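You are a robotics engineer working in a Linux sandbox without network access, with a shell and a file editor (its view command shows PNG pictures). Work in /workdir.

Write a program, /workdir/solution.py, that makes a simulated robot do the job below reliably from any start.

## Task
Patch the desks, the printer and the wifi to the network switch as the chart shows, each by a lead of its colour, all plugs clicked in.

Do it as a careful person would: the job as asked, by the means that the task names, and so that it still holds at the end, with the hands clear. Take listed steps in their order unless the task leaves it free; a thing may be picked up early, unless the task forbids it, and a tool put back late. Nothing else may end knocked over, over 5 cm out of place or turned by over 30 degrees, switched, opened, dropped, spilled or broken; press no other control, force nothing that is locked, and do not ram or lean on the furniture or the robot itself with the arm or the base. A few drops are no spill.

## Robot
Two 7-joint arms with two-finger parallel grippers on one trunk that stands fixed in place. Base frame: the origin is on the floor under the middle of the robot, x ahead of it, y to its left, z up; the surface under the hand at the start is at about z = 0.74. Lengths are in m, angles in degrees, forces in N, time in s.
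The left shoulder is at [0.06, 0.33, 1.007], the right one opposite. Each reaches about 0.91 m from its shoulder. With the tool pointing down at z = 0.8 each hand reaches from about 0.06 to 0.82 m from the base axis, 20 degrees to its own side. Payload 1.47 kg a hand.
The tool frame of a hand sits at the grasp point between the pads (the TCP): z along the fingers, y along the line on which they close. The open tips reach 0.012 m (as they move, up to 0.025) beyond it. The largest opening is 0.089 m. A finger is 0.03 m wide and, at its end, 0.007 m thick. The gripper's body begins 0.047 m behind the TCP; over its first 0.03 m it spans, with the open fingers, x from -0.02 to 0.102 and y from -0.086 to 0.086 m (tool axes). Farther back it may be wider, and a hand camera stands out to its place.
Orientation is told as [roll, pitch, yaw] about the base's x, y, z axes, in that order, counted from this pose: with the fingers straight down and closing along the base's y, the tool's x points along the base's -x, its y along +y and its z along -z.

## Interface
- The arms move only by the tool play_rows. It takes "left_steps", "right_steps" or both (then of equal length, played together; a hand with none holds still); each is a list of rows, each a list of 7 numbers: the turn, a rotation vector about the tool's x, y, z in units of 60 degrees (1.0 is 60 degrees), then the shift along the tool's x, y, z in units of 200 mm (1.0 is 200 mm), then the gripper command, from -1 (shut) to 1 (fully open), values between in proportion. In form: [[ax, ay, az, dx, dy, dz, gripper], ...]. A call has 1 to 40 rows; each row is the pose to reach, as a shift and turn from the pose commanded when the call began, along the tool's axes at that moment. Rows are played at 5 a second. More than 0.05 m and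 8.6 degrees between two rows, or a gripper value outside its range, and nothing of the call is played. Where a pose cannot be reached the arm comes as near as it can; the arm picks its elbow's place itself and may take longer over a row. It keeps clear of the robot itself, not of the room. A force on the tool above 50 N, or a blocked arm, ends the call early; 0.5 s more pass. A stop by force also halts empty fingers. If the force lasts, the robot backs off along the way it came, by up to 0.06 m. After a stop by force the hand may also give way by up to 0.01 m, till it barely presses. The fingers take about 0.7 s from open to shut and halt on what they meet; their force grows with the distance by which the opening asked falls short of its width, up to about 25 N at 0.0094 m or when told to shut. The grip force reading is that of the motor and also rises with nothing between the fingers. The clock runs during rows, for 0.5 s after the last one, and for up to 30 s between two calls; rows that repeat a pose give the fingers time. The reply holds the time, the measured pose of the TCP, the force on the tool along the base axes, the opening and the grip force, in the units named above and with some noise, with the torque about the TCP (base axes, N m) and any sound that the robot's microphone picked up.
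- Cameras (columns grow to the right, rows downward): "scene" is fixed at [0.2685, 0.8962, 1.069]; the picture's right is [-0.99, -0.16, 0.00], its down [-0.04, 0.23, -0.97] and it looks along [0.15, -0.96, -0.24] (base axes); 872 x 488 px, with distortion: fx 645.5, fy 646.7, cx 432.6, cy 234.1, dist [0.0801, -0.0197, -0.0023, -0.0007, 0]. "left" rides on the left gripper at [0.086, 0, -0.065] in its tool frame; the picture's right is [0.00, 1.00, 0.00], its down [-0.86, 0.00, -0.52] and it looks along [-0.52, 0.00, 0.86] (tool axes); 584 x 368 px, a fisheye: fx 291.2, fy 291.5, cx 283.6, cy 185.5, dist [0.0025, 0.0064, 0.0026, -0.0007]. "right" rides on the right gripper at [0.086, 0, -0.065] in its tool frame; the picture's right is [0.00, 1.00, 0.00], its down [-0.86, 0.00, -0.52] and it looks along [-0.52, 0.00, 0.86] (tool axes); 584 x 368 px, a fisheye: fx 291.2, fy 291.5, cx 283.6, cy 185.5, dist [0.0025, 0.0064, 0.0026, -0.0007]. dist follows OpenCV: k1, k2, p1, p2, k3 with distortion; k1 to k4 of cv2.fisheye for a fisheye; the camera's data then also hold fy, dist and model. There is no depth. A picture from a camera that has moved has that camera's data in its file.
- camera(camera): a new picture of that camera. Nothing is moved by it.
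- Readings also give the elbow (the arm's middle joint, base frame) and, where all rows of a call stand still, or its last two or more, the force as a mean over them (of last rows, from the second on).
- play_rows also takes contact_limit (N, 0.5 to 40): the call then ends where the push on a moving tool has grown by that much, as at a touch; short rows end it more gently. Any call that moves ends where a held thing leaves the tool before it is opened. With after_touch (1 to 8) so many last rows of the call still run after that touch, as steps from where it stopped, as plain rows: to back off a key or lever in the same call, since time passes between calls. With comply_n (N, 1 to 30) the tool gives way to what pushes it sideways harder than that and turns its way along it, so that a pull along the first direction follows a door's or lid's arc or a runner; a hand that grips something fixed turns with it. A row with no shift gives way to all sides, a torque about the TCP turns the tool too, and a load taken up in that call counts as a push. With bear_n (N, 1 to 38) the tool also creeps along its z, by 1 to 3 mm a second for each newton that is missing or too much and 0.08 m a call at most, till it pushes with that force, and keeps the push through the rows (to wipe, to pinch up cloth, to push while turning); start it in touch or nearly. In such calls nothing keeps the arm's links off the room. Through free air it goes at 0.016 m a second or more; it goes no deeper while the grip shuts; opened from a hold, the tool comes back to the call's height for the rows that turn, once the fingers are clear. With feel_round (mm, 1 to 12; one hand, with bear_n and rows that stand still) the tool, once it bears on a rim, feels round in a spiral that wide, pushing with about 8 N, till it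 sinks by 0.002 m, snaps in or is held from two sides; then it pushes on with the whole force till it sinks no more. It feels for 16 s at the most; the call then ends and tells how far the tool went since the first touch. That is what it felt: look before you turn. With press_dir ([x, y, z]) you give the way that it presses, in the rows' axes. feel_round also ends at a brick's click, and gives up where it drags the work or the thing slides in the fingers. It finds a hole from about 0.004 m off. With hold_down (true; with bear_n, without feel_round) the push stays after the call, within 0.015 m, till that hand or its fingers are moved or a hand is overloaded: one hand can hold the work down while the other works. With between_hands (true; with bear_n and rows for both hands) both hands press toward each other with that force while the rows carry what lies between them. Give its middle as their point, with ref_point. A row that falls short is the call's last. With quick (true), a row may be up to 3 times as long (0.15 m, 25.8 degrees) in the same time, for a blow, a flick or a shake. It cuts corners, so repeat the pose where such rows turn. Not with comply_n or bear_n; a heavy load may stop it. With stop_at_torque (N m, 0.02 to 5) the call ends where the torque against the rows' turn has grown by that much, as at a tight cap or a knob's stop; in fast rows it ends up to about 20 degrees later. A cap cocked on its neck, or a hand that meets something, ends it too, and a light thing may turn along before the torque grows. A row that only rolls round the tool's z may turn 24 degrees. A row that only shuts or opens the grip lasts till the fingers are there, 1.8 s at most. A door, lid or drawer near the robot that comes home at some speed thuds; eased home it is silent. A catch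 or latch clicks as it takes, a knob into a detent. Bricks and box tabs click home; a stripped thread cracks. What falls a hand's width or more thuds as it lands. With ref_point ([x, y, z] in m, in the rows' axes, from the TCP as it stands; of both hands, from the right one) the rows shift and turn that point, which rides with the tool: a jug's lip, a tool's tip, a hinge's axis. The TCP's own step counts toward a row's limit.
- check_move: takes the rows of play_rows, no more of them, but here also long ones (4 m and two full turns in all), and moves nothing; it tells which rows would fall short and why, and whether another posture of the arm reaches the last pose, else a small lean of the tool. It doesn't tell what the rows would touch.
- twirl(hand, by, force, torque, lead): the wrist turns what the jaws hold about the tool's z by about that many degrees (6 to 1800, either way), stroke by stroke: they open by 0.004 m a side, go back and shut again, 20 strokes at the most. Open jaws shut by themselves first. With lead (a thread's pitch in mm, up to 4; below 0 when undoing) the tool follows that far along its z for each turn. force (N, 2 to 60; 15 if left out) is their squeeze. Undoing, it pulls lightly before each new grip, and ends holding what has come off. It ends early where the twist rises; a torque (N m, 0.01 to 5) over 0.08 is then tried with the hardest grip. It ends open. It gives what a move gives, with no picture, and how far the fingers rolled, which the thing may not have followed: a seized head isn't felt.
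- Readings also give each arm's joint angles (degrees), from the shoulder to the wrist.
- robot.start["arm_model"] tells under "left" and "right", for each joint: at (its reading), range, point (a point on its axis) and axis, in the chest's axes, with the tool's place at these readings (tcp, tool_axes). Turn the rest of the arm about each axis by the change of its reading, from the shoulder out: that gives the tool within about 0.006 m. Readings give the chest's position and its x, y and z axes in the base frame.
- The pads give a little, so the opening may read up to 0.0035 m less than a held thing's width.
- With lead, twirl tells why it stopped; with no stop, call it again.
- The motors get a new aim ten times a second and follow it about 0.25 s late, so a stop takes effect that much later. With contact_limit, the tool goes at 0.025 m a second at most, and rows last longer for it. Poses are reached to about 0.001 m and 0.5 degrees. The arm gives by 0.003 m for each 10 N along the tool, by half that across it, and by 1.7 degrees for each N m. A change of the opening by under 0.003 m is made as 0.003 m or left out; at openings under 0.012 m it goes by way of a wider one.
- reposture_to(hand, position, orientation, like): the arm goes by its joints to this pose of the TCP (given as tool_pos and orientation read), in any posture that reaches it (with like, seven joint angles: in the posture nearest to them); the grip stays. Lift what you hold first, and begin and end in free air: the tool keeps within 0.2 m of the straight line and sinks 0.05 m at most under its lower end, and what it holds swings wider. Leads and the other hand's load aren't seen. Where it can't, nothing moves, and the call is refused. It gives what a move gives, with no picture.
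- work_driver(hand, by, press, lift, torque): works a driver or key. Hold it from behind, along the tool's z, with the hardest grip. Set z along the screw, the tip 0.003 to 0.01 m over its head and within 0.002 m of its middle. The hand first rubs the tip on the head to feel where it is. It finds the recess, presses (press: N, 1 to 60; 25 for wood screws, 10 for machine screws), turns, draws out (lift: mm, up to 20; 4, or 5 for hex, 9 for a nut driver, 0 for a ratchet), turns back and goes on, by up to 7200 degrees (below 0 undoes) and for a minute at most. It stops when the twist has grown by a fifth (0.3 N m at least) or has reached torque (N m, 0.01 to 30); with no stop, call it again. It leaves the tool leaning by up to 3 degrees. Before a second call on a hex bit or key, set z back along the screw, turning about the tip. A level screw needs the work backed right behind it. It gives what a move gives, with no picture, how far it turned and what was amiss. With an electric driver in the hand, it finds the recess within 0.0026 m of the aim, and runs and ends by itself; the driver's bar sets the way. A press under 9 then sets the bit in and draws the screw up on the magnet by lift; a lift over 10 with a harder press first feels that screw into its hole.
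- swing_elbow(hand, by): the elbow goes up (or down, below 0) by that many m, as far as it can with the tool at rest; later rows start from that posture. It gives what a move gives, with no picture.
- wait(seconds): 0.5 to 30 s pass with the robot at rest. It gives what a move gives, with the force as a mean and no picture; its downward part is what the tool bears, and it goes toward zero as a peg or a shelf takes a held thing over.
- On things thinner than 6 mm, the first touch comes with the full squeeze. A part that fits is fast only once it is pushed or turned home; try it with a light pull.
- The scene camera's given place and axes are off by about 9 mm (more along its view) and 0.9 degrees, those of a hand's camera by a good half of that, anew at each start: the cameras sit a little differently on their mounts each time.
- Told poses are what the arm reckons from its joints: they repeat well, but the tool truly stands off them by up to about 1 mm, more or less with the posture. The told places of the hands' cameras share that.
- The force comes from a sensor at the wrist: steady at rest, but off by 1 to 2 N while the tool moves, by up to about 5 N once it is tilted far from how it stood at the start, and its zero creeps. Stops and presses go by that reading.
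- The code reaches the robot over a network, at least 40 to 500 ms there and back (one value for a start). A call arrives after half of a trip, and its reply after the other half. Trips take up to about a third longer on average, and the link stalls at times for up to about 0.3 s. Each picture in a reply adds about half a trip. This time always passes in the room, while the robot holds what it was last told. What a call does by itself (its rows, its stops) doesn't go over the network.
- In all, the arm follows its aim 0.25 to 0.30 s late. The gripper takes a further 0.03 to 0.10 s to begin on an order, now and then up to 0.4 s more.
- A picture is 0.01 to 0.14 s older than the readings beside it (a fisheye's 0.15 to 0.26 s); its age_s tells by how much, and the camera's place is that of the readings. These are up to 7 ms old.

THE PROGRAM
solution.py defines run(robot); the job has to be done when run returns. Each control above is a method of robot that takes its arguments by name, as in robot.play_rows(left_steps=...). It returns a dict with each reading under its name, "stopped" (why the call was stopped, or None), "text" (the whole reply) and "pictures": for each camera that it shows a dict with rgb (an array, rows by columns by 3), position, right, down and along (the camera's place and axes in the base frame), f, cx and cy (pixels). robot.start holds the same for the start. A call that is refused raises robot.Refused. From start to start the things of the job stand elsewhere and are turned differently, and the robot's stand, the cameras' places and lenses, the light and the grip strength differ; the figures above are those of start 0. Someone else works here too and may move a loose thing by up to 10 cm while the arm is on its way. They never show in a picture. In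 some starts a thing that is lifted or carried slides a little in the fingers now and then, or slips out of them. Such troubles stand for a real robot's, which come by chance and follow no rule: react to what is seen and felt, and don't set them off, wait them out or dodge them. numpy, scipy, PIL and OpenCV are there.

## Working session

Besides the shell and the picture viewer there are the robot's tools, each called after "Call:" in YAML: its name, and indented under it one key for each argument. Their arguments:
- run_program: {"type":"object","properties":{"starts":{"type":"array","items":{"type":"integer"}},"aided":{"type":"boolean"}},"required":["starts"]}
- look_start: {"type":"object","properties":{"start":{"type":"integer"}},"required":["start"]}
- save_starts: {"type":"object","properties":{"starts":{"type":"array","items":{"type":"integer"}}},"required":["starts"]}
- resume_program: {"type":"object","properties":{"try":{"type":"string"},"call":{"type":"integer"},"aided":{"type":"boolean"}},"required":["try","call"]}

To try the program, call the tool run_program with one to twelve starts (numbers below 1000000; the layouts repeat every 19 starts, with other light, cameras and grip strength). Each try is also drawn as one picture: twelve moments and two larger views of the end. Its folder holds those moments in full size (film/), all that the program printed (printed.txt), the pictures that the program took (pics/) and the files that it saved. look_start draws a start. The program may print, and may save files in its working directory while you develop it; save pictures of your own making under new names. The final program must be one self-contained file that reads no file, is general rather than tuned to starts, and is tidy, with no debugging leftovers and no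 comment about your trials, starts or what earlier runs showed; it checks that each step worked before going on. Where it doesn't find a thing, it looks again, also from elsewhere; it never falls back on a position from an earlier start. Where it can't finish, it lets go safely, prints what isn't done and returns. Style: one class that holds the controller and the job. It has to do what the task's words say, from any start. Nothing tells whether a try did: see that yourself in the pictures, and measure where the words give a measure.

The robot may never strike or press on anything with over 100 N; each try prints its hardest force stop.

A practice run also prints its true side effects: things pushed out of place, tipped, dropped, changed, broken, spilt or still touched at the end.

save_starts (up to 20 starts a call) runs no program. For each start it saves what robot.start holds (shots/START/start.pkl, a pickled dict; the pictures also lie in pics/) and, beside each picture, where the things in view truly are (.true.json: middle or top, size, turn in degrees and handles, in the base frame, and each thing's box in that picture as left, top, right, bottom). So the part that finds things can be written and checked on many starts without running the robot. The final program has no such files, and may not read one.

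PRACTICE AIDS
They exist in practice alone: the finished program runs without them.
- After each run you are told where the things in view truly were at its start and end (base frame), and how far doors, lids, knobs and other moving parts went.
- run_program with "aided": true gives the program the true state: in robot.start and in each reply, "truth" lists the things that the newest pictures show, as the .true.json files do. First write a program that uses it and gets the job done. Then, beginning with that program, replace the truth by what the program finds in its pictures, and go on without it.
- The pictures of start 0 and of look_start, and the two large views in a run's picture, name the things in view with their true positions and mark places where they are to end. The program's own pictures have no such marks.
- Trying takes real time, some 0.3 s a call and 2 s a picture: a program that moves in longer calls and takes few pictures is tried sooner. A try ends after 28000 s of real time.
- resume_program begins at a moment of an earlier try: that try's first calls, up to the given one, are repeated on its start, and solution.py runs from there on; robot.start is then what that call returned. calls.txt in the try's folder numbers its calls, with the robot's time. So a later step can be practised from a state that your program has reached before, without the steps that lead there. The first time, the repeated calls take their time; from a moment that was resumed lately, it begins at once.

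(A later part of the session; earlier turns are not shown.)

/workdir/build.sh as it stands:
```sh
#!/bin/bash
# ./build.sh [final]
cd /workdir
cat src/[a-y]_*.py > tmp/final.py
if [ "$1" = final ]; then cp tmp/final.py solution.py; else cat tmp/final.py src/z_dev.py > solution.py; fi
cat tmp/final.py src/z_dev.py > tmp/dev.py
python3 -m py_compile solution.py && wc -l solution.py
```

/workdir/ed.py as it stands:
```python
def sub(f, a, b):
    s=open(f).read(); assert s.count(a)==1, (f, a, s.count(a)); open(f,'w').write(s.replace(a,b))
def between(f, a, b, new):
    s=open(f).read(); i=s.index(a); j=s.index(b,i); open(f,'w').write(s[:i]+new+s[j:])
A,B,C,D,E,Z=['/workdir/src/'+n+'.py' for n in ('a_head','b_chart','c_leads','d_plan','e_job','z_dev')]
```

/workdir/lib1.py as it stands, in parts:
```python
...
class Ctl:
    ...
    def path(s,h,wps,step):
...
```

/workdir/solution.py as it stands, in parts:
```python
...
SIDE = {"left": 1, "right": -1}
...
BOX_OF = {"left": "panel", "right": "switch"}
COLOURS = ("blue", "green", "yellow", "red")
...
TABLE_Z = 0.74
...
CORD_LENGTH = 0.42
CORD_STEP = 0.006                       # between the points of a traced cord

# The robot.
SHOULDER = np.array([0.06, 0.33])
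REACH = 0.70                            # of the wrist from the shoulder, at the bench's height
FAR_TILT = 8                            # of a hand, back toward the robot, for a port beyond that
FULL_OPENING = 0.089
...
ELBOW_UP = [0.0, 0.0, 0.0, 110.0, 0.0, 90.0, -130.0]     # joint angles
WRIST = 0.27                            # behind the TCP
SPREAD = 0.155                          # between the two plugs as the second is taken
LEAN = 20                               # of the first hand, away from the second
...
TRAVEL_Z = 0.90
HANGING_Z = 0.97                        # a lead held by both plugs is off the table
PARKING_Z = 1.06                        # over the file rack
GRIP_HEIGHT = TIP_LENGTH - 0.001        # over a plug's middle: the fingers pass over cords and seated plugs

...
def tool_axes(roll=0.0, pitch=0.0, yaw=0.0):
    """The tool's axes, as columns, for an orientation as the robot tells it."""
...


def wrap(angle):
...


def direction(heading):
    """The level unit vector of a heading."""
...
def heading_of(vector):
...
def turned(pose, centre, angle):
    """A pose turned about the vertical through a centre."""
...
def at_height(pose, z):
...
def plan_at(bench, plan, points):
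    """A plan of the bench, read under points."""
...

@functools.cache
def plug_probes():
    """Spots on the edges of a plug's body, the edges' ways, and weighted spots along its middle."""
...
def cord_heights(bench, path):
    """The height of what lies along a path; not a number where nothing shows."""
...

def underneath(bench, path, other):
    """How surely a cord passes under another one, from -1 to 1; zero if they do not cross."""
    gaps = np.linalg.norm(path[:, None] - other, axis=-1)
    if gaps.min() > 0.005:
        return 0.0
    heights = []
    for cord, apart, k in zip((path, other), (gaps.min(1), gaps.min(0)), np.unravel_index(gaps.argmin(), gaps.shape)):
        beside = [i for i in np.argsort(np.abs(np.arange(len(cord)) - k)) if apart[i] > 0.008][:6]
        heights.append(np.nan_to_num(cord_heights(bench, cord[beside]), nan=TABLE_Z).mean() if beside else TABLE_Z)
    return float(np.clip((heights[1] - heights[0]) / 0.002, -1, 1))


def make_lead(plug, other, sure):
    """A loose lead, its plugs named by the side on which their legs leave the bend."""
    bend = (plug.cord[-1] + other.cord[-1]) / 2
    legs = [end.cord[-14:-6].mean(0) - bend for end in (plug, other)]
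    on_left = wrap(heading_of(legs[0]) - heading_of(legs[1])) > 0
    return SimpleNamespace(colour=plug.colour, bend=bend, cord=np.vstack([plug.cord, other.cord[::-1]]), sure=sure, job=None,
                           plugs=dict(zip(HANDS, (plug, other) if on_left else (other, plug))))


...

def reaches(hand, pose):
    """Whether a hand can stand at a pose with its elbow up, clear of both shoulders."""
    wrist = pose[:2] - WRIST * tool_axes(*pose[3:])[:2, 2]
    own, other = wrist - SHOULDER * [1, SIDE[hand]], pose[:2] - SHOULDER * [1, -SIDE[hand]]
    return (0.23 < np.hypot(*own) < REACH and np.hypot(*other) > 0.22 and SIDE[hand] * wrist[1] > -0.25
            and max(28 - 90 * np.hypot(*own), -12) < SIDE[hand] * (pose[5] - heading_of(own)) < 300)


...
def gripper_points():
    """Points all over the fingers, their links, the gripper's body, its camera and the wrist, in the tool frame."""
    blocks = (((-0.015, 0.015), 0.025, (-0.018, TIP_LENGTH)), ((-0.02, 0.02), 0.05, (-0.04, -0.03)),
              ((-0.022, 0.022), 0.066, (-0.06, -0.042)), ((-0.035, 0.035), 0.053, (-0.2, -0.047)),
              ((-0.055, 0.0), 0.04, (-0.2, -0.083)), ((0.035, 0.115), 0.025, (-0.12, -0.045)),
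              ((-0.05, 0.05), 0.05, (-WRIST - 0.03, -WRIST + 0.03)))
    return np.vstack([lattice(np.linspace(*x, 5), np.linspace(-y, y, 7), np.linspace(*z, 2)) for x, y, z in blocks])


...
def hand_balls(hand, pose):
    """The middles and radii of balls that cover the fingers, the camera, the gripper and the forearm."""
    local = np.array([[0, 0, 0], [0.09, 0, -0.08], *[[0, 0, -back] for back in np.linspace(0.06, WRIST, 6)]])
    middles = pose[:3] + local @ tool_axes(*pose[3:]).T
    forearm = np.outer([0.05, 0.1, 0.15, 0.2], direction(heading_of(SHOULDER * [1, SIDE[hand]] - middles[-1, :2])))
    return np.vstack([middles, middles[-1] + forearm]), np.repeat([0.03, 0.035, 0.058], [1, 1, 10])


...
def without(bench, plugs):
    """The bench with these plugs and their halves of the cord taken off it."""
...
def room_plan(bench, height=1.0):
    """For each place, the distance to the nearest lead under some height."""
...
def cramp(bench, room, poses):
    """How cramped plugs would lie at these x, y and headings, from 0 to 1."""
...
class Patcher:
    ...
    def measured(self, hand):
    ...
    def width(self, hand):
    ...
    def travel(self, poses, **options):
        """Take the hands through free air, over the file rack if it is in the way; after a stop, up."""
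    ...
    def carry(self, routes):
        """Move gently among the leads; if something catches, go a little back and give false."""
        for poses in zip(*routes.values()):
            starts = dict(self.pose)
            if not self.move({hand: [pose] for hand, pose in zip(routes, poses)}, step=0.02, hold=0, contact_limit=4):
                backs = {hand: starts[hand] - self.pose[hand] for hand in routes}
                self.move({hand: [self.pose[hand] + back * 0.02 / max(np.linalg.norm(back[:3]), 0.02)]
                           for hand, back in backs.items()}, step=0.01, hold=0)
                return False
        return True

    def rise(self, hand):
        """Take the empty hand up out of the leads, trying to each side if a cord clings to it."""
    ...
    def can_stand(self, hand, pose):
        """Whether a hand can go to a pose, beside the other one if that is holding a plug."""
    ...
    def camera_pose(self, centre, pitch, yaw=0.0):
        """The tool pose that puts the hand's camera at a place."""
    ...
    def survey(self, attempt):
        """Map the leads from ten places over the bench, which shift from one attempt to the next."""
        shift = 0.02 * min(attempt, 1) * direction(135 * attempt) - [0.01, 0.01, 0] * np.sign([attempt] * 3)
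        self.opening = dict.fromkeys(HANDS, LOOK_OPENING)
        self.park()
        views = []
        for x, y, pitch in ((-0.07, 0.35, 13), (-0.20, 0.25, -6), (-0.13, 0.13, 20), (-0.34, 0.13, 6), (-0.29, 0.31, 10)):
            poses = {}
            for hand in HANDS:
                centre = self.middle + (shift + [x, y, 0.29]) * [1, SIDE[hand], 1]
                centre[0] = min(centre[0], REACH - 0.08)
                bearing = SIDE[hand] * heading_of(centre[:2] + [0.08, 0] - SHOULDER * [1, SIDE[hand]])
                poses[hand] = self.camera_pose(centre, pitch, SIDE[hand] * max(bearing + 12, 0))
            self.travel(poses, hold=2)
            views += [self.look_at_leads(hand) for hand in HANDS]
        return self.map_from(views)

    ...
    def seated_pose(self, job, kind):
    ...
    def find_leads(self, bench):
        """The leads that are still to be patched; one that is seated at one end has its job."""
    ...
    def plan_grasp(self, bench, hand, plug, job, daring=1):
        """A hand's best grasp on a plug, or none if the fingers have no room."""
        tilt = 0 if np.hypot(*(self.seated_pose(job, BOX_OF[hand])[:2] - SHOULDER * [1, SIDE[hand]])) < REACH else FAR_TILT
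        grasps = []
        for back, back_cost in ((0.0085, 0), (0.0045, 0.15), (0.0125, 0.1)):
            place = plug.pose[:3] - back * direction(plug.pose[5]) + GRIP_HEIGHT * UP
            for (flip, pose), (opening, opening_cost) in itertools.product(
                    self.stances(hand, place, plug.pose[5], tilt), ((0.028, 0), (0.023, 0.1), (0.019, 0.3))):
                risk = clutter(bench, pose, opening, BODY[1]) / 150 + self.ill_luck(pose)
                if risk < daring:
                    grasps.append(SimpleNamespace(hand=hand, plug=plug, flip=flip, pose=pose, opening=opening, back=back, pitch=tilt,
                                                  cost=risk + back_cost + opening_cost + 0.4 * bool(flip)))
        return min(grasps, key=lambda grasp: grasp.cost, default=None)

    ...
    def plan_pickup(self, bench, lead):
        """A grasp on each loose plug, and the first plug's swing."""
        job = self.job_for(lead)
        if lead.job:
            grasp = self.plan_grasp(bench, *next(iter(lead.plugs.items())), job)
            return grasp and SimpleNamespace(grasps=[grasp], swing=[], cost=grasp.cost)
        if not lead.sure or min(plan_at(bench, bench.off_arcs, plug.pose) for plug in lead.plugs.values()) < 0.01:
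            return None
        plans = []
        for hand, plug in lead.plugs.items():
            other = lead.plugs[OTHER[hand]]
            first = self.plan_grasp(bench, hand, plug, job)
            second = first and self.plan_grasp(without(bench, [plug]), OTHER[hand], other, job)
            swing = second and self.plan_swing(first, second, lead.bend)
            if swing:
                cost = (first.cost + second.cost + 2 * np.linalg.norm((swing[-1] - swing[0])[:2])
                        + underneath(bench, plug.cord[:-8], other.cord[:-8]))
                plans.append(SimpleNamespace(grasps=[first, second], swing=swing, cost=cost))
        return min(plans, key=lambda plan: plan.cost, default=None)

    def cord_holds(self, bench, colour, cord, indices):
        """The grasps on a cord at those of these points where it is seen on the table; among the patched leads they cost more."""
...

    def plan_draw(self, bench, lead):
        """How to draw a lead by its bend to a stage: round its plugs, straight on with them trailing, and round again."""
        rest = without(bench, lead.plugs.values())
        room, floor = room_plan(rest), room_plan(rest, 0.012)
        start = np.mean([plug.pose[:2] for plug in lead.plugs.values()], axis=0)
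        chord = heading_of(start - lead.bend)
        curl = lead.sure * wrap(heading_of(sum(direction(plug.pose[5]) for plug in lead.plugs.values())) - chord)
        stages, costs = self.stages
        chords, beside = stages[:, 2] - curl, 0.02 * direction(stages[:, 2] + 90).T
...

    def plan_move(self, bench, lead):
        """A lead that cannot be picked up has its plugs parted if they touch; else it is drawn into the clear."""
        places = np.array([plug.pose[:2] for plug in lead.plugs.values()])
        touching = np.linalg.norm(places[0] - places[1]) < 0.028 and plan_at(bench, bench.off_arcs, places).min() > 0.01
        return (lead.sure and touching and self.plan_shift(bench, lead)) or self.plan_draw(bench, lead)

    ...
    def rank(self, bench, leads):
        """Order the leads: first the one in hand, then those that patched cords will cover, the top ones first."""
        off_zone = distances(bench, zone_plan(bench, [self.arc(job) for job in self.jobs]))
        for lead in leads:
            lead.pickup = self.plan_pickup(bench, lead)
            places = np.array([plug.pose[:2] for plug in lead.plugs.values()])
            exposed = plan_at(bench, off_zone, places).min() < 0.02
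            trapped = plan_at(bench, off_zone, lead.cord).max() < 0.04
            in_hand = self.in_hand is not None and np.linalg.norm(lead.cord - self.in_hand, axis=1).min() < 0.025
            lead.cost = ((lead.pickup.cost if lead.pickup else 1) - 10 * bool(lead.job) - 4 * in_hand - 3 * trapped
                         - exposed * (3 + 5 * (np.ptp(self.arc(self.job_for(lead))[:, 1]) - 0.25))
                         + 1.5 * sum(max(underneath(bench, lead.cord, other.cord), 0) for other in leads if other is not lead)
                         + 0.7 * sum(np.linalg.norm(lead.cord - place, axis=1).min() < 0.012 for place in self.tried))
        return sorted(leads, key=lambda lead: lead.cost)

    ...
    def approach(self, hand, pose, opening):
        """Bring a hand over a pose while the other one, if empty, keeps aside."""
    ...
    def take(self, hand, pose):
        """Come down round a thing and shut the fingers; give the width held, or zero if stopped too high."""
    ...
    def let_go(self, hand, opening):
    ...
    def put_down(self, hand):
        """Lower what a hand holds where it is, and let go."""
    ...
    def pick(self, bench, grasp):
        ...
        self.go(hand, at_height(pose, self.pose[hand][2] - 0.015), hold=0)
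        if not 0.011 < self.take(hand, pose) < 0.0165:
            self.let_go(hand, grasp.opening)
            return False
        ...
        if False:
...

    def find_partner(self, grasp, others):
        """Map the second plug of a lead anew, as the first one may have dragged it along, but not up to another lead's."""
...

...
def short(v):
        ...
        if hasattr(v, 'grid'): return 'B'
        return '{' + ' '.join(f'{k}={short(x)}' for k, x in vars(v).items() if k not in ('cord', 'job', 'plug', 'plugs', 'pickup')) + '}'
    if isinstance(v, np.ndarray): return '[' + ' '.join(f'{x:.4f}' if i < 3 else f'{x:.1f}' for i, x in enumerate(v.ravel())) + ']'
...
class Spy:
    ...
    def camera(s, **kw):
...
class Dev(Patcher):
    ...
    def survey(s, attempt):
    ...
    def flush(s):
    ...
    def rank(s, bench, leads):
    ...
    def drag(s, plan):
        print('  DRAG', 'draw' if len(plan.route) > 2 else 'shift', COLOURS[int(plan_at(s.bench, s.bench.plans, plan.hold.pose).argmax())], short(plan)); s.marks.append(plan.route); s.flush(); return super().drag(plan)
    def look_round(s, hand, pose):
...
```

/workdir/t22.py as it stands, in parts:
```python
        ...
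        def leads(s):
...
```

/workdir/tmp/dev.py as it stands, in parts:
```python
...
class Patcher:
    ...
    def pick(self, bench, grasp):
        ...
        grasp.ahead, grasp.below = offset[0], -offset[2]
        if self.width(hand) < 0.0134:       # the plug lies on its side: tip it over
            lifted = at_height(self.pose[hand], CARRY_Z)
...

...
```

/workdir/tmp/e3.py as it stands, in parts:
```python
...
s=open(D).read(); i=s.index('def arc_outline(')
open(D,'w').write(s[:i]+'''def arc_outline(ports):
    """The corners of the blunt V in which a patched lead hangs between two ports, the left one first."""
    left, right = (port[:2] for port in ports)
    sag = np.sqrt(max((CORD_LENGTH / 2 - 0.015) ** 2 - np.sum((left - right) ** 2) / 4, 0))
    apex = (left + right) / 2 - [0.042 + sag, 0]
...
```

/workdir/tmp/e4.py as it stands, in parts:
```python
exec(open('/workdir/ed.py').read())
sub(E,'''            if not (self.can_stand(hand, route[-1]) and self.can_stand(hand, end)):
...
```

View /workdir/tmp/a.png

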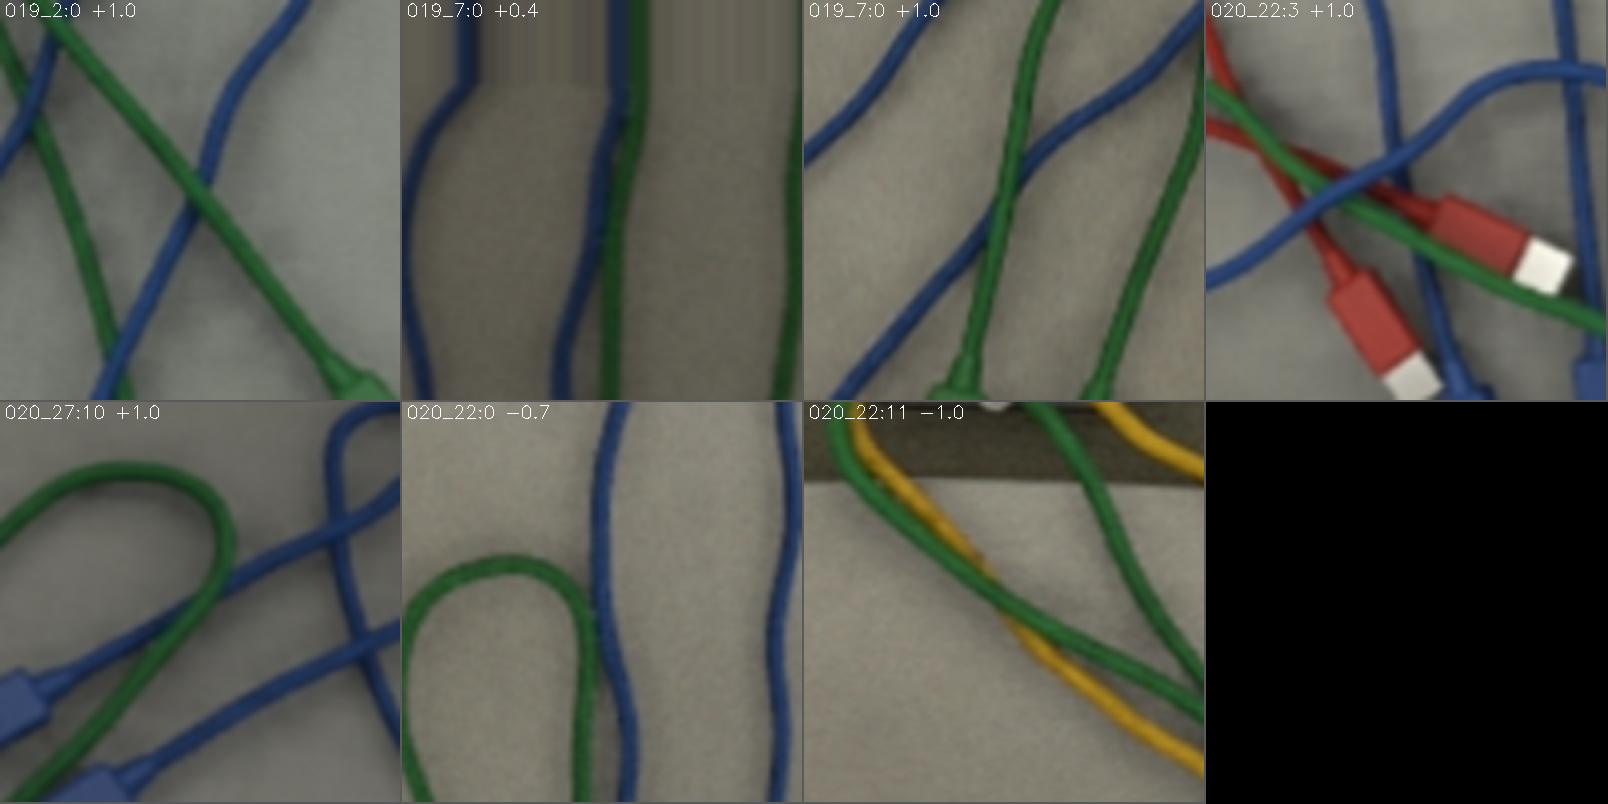

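```bash
cd /workdir && python3 - <<'E'
exec(open('/workdir/ed.py').read())
between(C,"def underneath(","def make_lead(",'''def underneath(bench, path, other):
    """At how many crossings a cord passes under another one; a doubtful crossing counts in part."""
    def straddles(a, b):
        runs, offsets = np.diff(a, axis=0)[:, None], b - a[:-1, None]
        return np.diff(runs[..., 0] * offsets[..., 1] > runs[..., 1] * offsets[..., 0], axis=1)

    gaps, count = np.linalg.norm(path[:, None] - other, axis=-1), 0.0
    for crossing in np.argwhere(straddles(path, other) & straddles(other, path).T):
        heights = []
        for cord, apart, k in zip((path, other), (gaps.min(1), gaps.min(0)), crossing):
            beside = [i for i in np.argsort(np.abs(np.arange(len(cord)) - k - 0.5)) if apart[i] > 0.008][:4]
            heights.append(np.nan_to_num(cord_heights(bench, cord[beside]), nan=TABLE_Z).mean() if beside else TABLE_Z)
        count += np.clip((heights[1] - heights[0]) / 0.002, 0, 1)
    return count


''')
between(D,"def reaches(","@functools.cache\ndef gripper_points",'''def stretch(hand, pose):
    """How far the wrist is from the shoulder with a hand at a pose."""
    axis = tool_axes(*pose[3:])[:, 2]
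    offset = pose[:3] - WRIST * axis - SHOULDER * [1, SIDE[hand], 1]
    return np.hypot(offset @ axis, np.linalg.norm(np.cross(offset, axis)) - WRIST_CRANK)


def reaches(hand, pose):
    """Whether a hand can stand at a pose, clear of both shoulders.

    A hand that is turned inward of its arm makes the elbow swing out, on the right toward the file rack.
    """
    own, other = (pose[:2] - SHOULDER[:2] * [1, side] for side in (SIDE[hand], -SIDE[hand]))
    least = max(28 - 90 * np.hypot(*own), {"left": -12, "right": 6}[hand])
    return (stretch(hand, pose) < REACH and min(np.hypot(*own), np.hypot(*other)) > 0.23 and SIDE[hand] * pose[1] > -0.25
            and least < SIDE[hand] * (pose[5] - heading_of(own)) < 300)


''')
sub(D,"((-0.05, 0.05), 0.05, (-WRIST - 0.03, -WRIST + 0.03)))","((-0.05, 0.05), 0.05, (-WRIST - 0.05, -WRIST)))")
sub(D,"np.linspace(0.06, WRIST, 6)","np.linspace(0.06, WRIST + 0.02, 6)")
sub(D,"heading_of(SHOULDER * [1, SIDE[hand]] - middles[-1, :2])","heading_of(SHOULDER * [1, SIDE[hand], 1] - middles[-1])")
sub(A,"SHOULDER = np.array([0.06, 0.33])\nREACH = 0.70                            # of the wrist from the shoulder, at the bench's height\n",
"SHOULDER = np.array([0.06, 0.33, 1.007])\nREACH = 0.625                           # of the wrist from the shoulder, the elbow still well bent\n")
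sub(A,"WRIST = 0.27                            # behind the TCP\n","WRIST = 0.247                           # behind the TCP\nWRIST_CRANK = 0.076                     # from the tool's axis toward the shoulder\n")
sub(A,"HANGING_Z = 0.97                        # a lead held by both plugs is off the table\n","HANGING_Z = 0.97                        # a lead held by both plugs is off the table\nDANGLING_Z = 1.02                       # the plugs of a lead held by its bend pass over the others\n")
between(E,"                centre = self.middle + (shift + [x, y, 0.29])","            self.travel(poses, hold=2)",'''                for nearer in np.arange(0, 0.3, 0.01):
                    centre = self.middle + (shift + [x - nearer, y + nearer / 4, 0.29]) * [1, SIDE[hand], 1]
                    bearing = SIDE[hand] * heading_of(centre + [0.08, 0, 0] - SHOULDER * [1, SIDE[hand], 1])
                    poses[hand] = self.camera_pose(centre, pitch, SIDE[hand] * max(bearing + 12, 0))
                    if stretch(hand, poses[hand]) < REACH:
                        break
''')
sub(E,"tilt = 0 if np.hypot(*(self.seated_pose(job, BOX_OF[hand])[:2] - SHOULDER * [1, SIDE[hand]])) < REACH else FAR_TILT","tilt = 0 if stretch(hand, self.seated_pose(job, BOX_OF[hand]) + [0, 0, GRIP_HEIGHT, 0, 0, 0]) < REACH else FAR_TILT")
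sub(E,"                        + underneath(bench, plug.cord[:-8], other.cord[:-8]))","                        + 2 * underneath(bench, plug.cord[:-8], other.cord[:-8]))")
between(E,"    def plan_draw(","    def plan_move(",'''    def plan_lift(self, bench, hold, plugs):
        """The route that lifts a lead by its bend; its plugs are first drawn from under the patched leads."""
        back = np.array([*direction(heading_of(hold.pose[:2] - np.mean(plugs, axis=0))), 0, 0, 0])
        covered = plan_at(bench, bench.off_arcs, np.linspace(plugs, hold.pose[:2], 10)).min() < 0.005
        for pull in np.array([0.09, 0.06, 0.03, 0]) * covered:
            route = [at_height(hold.pose + part * pull * back, z) for part, z in ((0, 0.795), (0.8, 0.835), (1, DANGLING_Z))]
            if all(self.can_stand(hold.hand, pose) for pose in route):
                return route
        return None

    def plan_relay(self, bench, lead):
        """How to lift a lead by its bend and lay it on a stage, where its plugs come down first."""
        room = room_plan(without(bench, lead.plugs.values()))
        plugs = np.array([plug.pose[:2] for plug in lead.plugs.values()])
        start = plugs.mean(0)
        chord = heading_of(start - lead.bend)
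        curl = lead.sure * wrap(heading_of(sum(direction(plug.pose[5]) for plug in lead.plugs.values())) - chord)
        stages, costs = self.stages
        chords, beside = stages[:, 2] - curl, 0.02 * direction(stages[:, 2] + 90).T
        bends = stages[:, :2] - LEAD_LENGTH * direction(chords).T[:, :2]
        laid = np.linspace(stages[:, :2], bends, 12)
        costs = (costs + 3 * (cramp(bench, room, stages + beside) + cramp(bench, room, stages - beside))
                 + 2 * np.mean(plan_at(bench, room, laid) < 0.025, axis=0)
                 + 100 * np.maximum(0.045 - plan_at(bench, bench.off_arcs, laid).min(0), 0)
                 + np.interp(bench.edge - bends[:, 0], [-0.03, 0, 0.02], [0, 0.6, 100])
                 + 100 * (np.abs(bends[:, 1] - self.middle[1]) > 0.38))
        holds = list(self.cord_holds(bench, lead.colour, lead.cord, range(15, len(lead.cord) - 15, 2)))
        for hold in holds:
            hold.cost += 0.1 * abs(hold.index - len(lead.cord) / 2)
        holds.sort(key=lambda hold: -hold.cost)
        holds = {(hold.hand, hold.pose[5] // 60, 2 * hold.index // len(lead.cord)): hold for hold in holds}.values()
        for hold in holds:
            hold.lift = self.plan_lift(bench, hold, plugs)
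        for hold, k in sorted(itertools.product([hold for hold in holds if hold.lift], np.argsort(costs)[:200]),
                              key=lambda pair: pair[0].cost + costs[pair[1]]):
            for turn in wrap(chords[k] - chord) + np.array([0, 360, -360]):
                end = turned(hold.pose, lead.bend, turn) + [*(bends[k] - lead.bend), 0, 0, 0, 0]
                route = [at_height(end + [*(ahead * direction(chords[k])), 0, 0, 0], z) for ahead, z in LAYING]
                if all(self.can_stand(hold.hand, pose) for pose in route):
                    return SimpleNamespace(hold=hold, route=hold.lift + route, cost=hold.cost + costs[k], stage=stages[k])
        return None

''')
sub(E,"or self.plan_draw(bench, lead)","or self.plan_relay(bench, lead)")
sub(A,"CORD_STEP = 0.006 ","LEAD_LENGTH = 0.23                      # from the bend to the plugs\nCORD_STEP = 0.006 ")
sub(A,"GRIP_HEIGHT = ","LAYING = ((0.13, DANGLING_Z), (0.12, 0.94), (0.085, 0.86), (0.045, 0.80), (0.0, 0.775))    # ahead of its end, and z\nGRIP_HEIGHT = ")
sub(E," - 10 * bool(lead.job) "," - 50 * bool(lead.job) ")
sub(E,"+ 1.5 * sum(max(underneath(bench, lead.cord, other.cord), 0) for other in leads if other is not lead)","+ 10 * sum(max(underneath(bench, lead.cord, other.cord) - 0.25, 0) for other in leads if other is not lead)")
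between(E,"        if self.width(hand) < 0.0134:","    def find_partner","        return True\n\n")
sub(E,"        if not 0.011 < self.take(hand, pose) < 0.0165:\n","        if not 0.0134 < self.take(hand, pose) < 0.0165:     # narrower, the plug lies on its side\n")
sub(Z,"'draw' if len(plan.route) > 2","'relay' if len(plan.route) > 2")
sub(Z,"if k not in ('cord', 'job', 'plug', 'plugs', 'pickup')","if k not in ('cord', 'job', 'plug', 'plugs', 'pickup', 'lift')")
E
cat > tmp/exp4.py <<'E'

class Exp(Dev):
    def tr(s, tag, hand):
        L = s.robot.r.camera(camera='scene'); T = L.get('truth') or []
        T = T['things'] if isinstance(T, dict) else T
        m = s.measured(hand); R = Rotation.from_euler('z', s.ch + m[5] - s.y0, degrees=True).as_matrix()
        P = [t for t in T if t['name'] == COLOURS[s.col] + ' plug' and all(np.linalg.norm(np.array(t['centre']) - o) > 0.008 for o in s.others)]
        print('TR', tag, f'h={(m[2]-0.7645)*1000:.0f}', *[f"| {np.round(((np.array(t['centre']) - [*m[:2], 0.74]) @ R) * 1000).astype(int).tolist()} t{t.get('tilt')}" for t in P])
    def patch(s):
        done = []
        for rep in range(5):
            bench = s.survey(0); leads = s.find_leads(bench); s.rank(bench, leads)
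            if rep:
                l = min((l for l in leads if l.colour == s.col), key=lambda l: np.linalg.norm(l.cord - s.in_hand, axis=1).min(), default=None)
                if l:
                    R = Rotation.from_euler('z', st[2], degrees=True).as_matrix()[:2, :2]; done.append(l.bend)
                    print('LANDED', *[f"{np.round((p.pose[:2] - st[:2]) @ R * 1000).astype(int).tolist()} z{(p.pose[2]-0.74)*1000:.0f} h{wrap(p.pose[5]-st[2]):.0f} |" for p in l.plugs.values()], 'pickup', l.pickup and round(l.pickup.cost, 2))
            if rep == 4: break
            opts = []
            for l in leads:
                if l.colour > 1 or any(np.linalg.norm(l.bend - d) < 0.02 for d in done) or sum(underneath(bench, l.cord, o.cord) for o in leads if o is not l) > 0.3: continue
                if pl := s.plan_relay(bench, l): opts.append((pl.cost + 0.5 * l.colour, len(opts), l, pl))
            if not opts: break
            _, _, lead, plan = min(opts); s.col = lead.colour; st = plan.stage; hand = plan.hold.hand
            s.others = [p.pose[:3] for l in leads if l is not lead for p in l.plugs.values()]
            s.ch = heading_of(np.mean([p.pose[:2] for p in lead.plugs.values()], axis=0) - lead.bend); s.y0 = plan.hold.pose[5]
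            print('RELAY', COLOURS[lead.colour], hand, 'k', plan.hold.index - len(lead.cord) / 2, 'tangent', round((s.y0 - s.ch + 90) % 180 - 90), 'stage', st, 'cost', round(plan.cost, 2))
            s.marks.append(plan.route); s.flush()
            if s.approach(hand, plan.hold.pose, 0.014) and 0.002 < s.take(hand, plan.hold.pose) < 0.007:
                s.tr('held', hand)
                route = plan.route[:2] + [at_height(plan.route[2], z) for z in (0.90, 0.96)] + plan.route[2:]
                for k, q in enumerate(route):
                    ok = s.carry({hand: [q]})
                    if k: s.tr(f'{k}' + ('' if ok else 'STOP'), hand)
                s.put_down(hand)
            else: s.let_go(hand, 0.014); s.in_hand = plan.hold.pose[:2]
Dev = Exp
E
./build.sh; cat tmp/exp4.py >> solution.py; cat t21.py; python3 t21.py 3 020_22:0 020_22:9 020_27:0 020_27:6 020_30:14 020_36:0 | cut -c1-200
```

```text
1610 solution.py
exec(open('/workdir/rp.py').read())
# t21.py cols run:step ... : plan offline
ims=[]
for a in sys.argv[2:]:
    r,k=a.split(':'); p,V=load(r,int(k)); t=time.time(); print('###',a)
    p.flush=lambda:None
    B=p.map_from(V[:10]); p.bench=B
    Patcher.patch_lead=lambda *a:None; Patcher.drag=lambda *a:None; p.unplug=lambda j:print('UNPLUG')
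    p.advance(B); print('time',round(time.time()-t,1))
    ims.append(cv2.resize(draw(B,p.plugs,p.marks,title=a),None,fx=0.62,fy=0.62,interpolation=cv2.INTER_AREA))
tile(ims,int(sys.argv[1]))
### 020_22:0
  lead blue cost=-2.63 pickup=0.75 job=False sure=True l:[0.5811 0.1160 0.7471 0.0 -1.2 6.5]/0.75 r:[0.5854 0.0765 0.7466 0.0 -0.3 9.8]/0.74
  lead blue cost=-2.62 pickup=0.76 job=False sure=True l:[0.5832 -0.1413 0.7468 0.0 -1.9 4.2]/0.78 r:[0.5864 -0.1815 0.7472 0.0 -4.3 2.9]/0.80
  lead blue cost=1.00 pickup=None job=False sure=True l:[0.4897 0.3803 0.7465 0.0 -0.8 25.2]/0.75 r:[0.5067 0.3439 0.7462 0.0 0.2 24.4]/0.78
  lead green cost=1.00 pickup=None job=False sure=True l:[0.6532 -0.2219 0.7462 0.0 -1.0 -28.6]/0.76 r:[0.6348 -0.2545 0.7461 0.0 -1.4 -28.5]/0.72
  lead yellow cost=1.00 pickup=None job=False sure=True l:[0.4604 0.3049 0.7473 0.0 0.6 42.9]/0.82 r:[0.4767 0.2839 0.7480 0.0 3.1 46.6]/0.82
  lead green cost=4.66 pickup=0.54 job=False sure=True l:[0.5592 -0.0594 0.7458 0.0 -0.9 -20.6]/0.72 r:[0.5566 -0.0969 0.7473 0.0 -7.6 -20.5]/0.74
  lead red cost=5.68 pickup=None job=False sure=True l:[0.5542 0.0310 0.7467 0.0 -1.0 1.9]/0.74 r:[0.5458 0.0094 0.7470 0.0 2.1 8.6]/0.76
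  lead green cost=15.12 pickup=None job=False sure=True l:[0.5830 0.1948 0.7459 0.0 -1.1 -5.5]/0.72 r:[0.5785 0.1550 0.7459 0.0 -1.4 -4.2]/0.71
  PATCH blue {'panel': 0, 'switch': 2} {grasps=({hand=left flip=0 pose=[0.5727 0.1150 0.7706 0.0 0.0 6.5] opening=0.0280 back=0.0085 pitch=0 cost=0.3332}, {hand=right flip=0 pose=[0.5770 0.0751 0.7701
  < advance True
time 6.1
### 020_22:9
  lead yellow cost=-3.00 pickup=None job=False sure=True l:[0.4604 0.3048 0.7471 0.0 0.4 43.2]/0.81 r:[0.4998 0.2544 0.7479 0.0 2.9 35.3]/0.81
  lead blue cost=1.00 pickup=None job=False sure=True l:[0.4897 0.3807 0.7466 0.0 -1.6 25.3]/0.76 r:[0.5067 0.3442 0.7462 0.0 -1.7 24.6]/0.79
  lead green cost=1.00 pickup=None job=False sure=True l:[0.6384 -0.2199 0.7466 0.0 -0.2 -10.7]/0.78 r:[0.6331 -0.2539 0.7459 0.0 -1.4 -10.1]/0.72
  lead green cost=11.68 pickup=None job=False sure=True l:[0.5836 0.1946 0.7460 0.0 -0.7 -5.8]/0.53 r:[0.5786 0.1545 0.7463 0.0 -2.2 -5.9]/0.58
  DRAG relay yellow {hold={hand=right pose=[0.3472 0.1425 0.7646 0.0 0.0 -150.7] opening=0.0140 index=43 cost=0.7812} route=([0.3472 0.1425 0.7950 0.0 0.0 -150.7], [0.3472 0.1425 0.8350 0.0 0.0 -150.7
  < advance True
time 5.9
### 020_27:0
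  lead green cost=-2.83 pickup=0.55 job=False sure=True l:[0.4857 0.1615 0.7466 0.0 -4.5 9.7]/0.69 r:[0.4882 0.1234 0.7468 0.0 -6.0 6.4]/0.67
  lead yellow cost=-2.67 pickup=0.57 job=False sure=True l:[0.4710 0.2862 0.7466 0.0 2.9 -0.7]/0.84 r:[0.4719 0.2461 0.7458 0.0 -0.8 0.6]/0.81
  lead green cost=0.25 pickup=0.25 job=False sure=True l:[0.4313 -0.1609 0.7460 0.0 -1.8 -15.3]/0.70 r:[0.4214 -0.1998 0.7460 0.0 -1.8 -15.5]/0.70
  lead blue cost=1.00 pickup=None job=False sure=True l:[0.5504 -0.2007 0.7459 0.0 -0.7 25.4]/0.80 r:[0.5681 -0.2366 0.7459 0.0 -0.4 24.7]/0.76
  lead blue cost=1.00 pickup=None job=False sure=True l:[0.4826 0.4135 0.7461 0.0 1.6 21.0]/0.79 r:[0.4978 0.3765 0.7460 0.0 1.1 21.0]/0.78
  lead green cost=4.49 pickup=0.37 job=False sure=True l:[0.4321 -0.0155 0.7460 0.0 2.0 -25.2]/0.70 r:[0.4115 -0.0551 0.7464 0.0 2.9 -26.7]/0.71
  lead blue cost=5.12 pickup=None job=False sure=True l:[0.4127 0.1815 0.7464 0.0 -3.6 6.7]/0.73 r:[0.4136 0.1262 0.7461 0.0 -2.7 0.4]/0.73
  lead red cost=25.20 pickup=0.52 job=False sure=True l:[0.4860 0.0784 0.7460 0.0 -1.5 9.9]/0.75 r:[0.4986 0.0376 0.7462 0.0 -3.0 13.5]/0.75
  PATCH green {'panel': 4, 'switch': 6} {grasps=({hand=right flip=0 pose=[0.4798 0.1225 0.7703 0.0 0.0 6.4] opening=0.0280 back=0.0085 pitch=0 cost=0.2215}, {hand=left flip=0 pose=[0.4773 0.1601 0.770
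  < advance True
time 6.4
### 020_27:6
  pairs green False 1 [0.54, 0.43]
  lead green cost=-1.82 pickup=None job=False sure=True l:[0.4833 0.1629 0.7467 0.0 -2.0 11.7]/0.54 r:[0.4841 0.1229 0.7476 0.0 -7.4 6.7]/0.43
  lead blue cost=1.00 pickup=None job=False sure=True l:[0.4827 0.4135 0.7460 0.0 -0.4 20.8]/0.79 r:[0.4976 0.3765 0.7460 0.0 0.9 20.9]/0.77
  lead blue cost=1.00 pickup=None job=False sure=True l:[0.5502 -0.2006 0.7464 0.0 -2.0 25.4]/0.78 r:[0.5679 -0.2364 0.7461 0.0 -0.1 25.2]/0.75
  lead blue cost=5.12 pickup=None job=False sure=True l:[0.4124 0.1813 0.7469 0.0 -6.2 6.4]/0.60 r:[0.4111 0.1261 0.7462 0.0 -2.3 -0.8]/0.78
  DRAG relay green {hold={hand=left pose=[0.2965 0.1005 0.7635 0.0 0.0 177.7] opening=0.0140 index=43 cost=0.9171} route=([0.2965 0.1005 0.7950 0.0 0.0 177.7], [0.2263 0.0846 0.8350 0.0 0.0 177.7], [0
  < advance True
time 5.6
### 020_30:14
  lead yellow cost=1.00 pickup=None job=False sure=True l:[0.3803 0.2761 0.7471 0.0 -0.4 -34.3]/0.82 r:[0.3560 0.2411 0.7471 0.0 0.3 -35.0]/0.84
  DRAG relay yellow {hold={hand=left pose=[0.2898 0.3416 0.7653 0.0 0.0 137.2] opening=0.0140 index=57 cost=2.0082} route=([0.2898 0.3416 0.7950 0.0 0.0 137.2], [0.2898 0.3416 0.8350 0.0 0.0 137.2], [
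  < advance True
time 3.8
### 020_36:0
  lead blue cost=-3.04 pickup=0.33 job=False sure=True l:[0.5841 -0.0929 0.7459 0.0 0.0 1.1]/0.79 r:[0.5812 -0.1321 0.7463 0.0 3.0 -2.8]/0.78
  lead green cost=-3.02 pickup=0.36 job=False sure=True l:[0.6180 -0.0019 0.7467 0.0 -5.2 -8.3]/0.69 r:[0.6127 -0.0417 0.7470 0.0 -6.9 -8.0]/0.72
  lead green cost=-2.38 pickup=None job=False sure=True l:[0.6171 0.1923 0.7458 0.0 -1.2 10.5]/0.70 r:[0.6250 0.1531 0.7462 0.0 -2.8 10.1]/0.68
  lead blue cost=-2.38 pickup=None job=False sure=True l:[0.5507 0.1462 0.7459 0.0 -0.5 -5.1]/0.76 r:[0.5469 0.1057 0.7458 0.0 -0.8 -6.2]/0.73
  lead yellow cost=-2.24 pickup=None job=False sure=True l:[0.6879 0.3841 0.7461 0.0 -1.2 -20.7]/0.83 r:[0.6723 0.3473 0.7468 0.0 -2.7 -20.7]/0.84
  lead red cost=-1.74 pickup=1.08 job=False sure=True l:[0.6245 0.1082 0.7460 0.0 -1.1 10.4]/0.76 r:[0.6315 0.0687 0.7461 0.0 -1.3 10.1]/0.76
  lead blue cost=1.00 pickup=None job=False sure=True l:[0.5295 0.4058 0.7462 0.0 2.4 -31.7]/0.76 r:[0.5079 0.3718 0.7460 0.0 -1.0 -34.0]/0.77
  lead green cost=9.50 pickup=None job=False sure=True l:[0.5784 -0.1918 0.7461 0.0 -1.4 -24.5]/0.72 r:[0.5719 -0.2251 0.7460 0.0 1.9 -21.4]/0.73
  PATCH blue {'panel': 2, 'switch': 4} {grasps=({hand=left flip=0 pose=[0.5756 -0.0930 0.7694 0.0 0.0 1.1] opening=0.0280 back=0.0085 pitch=0 cost=0.0309}, {hand=right flip=0 pose=[0.5727 -0.1316 0.76
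  < advance True
time 6.4
```

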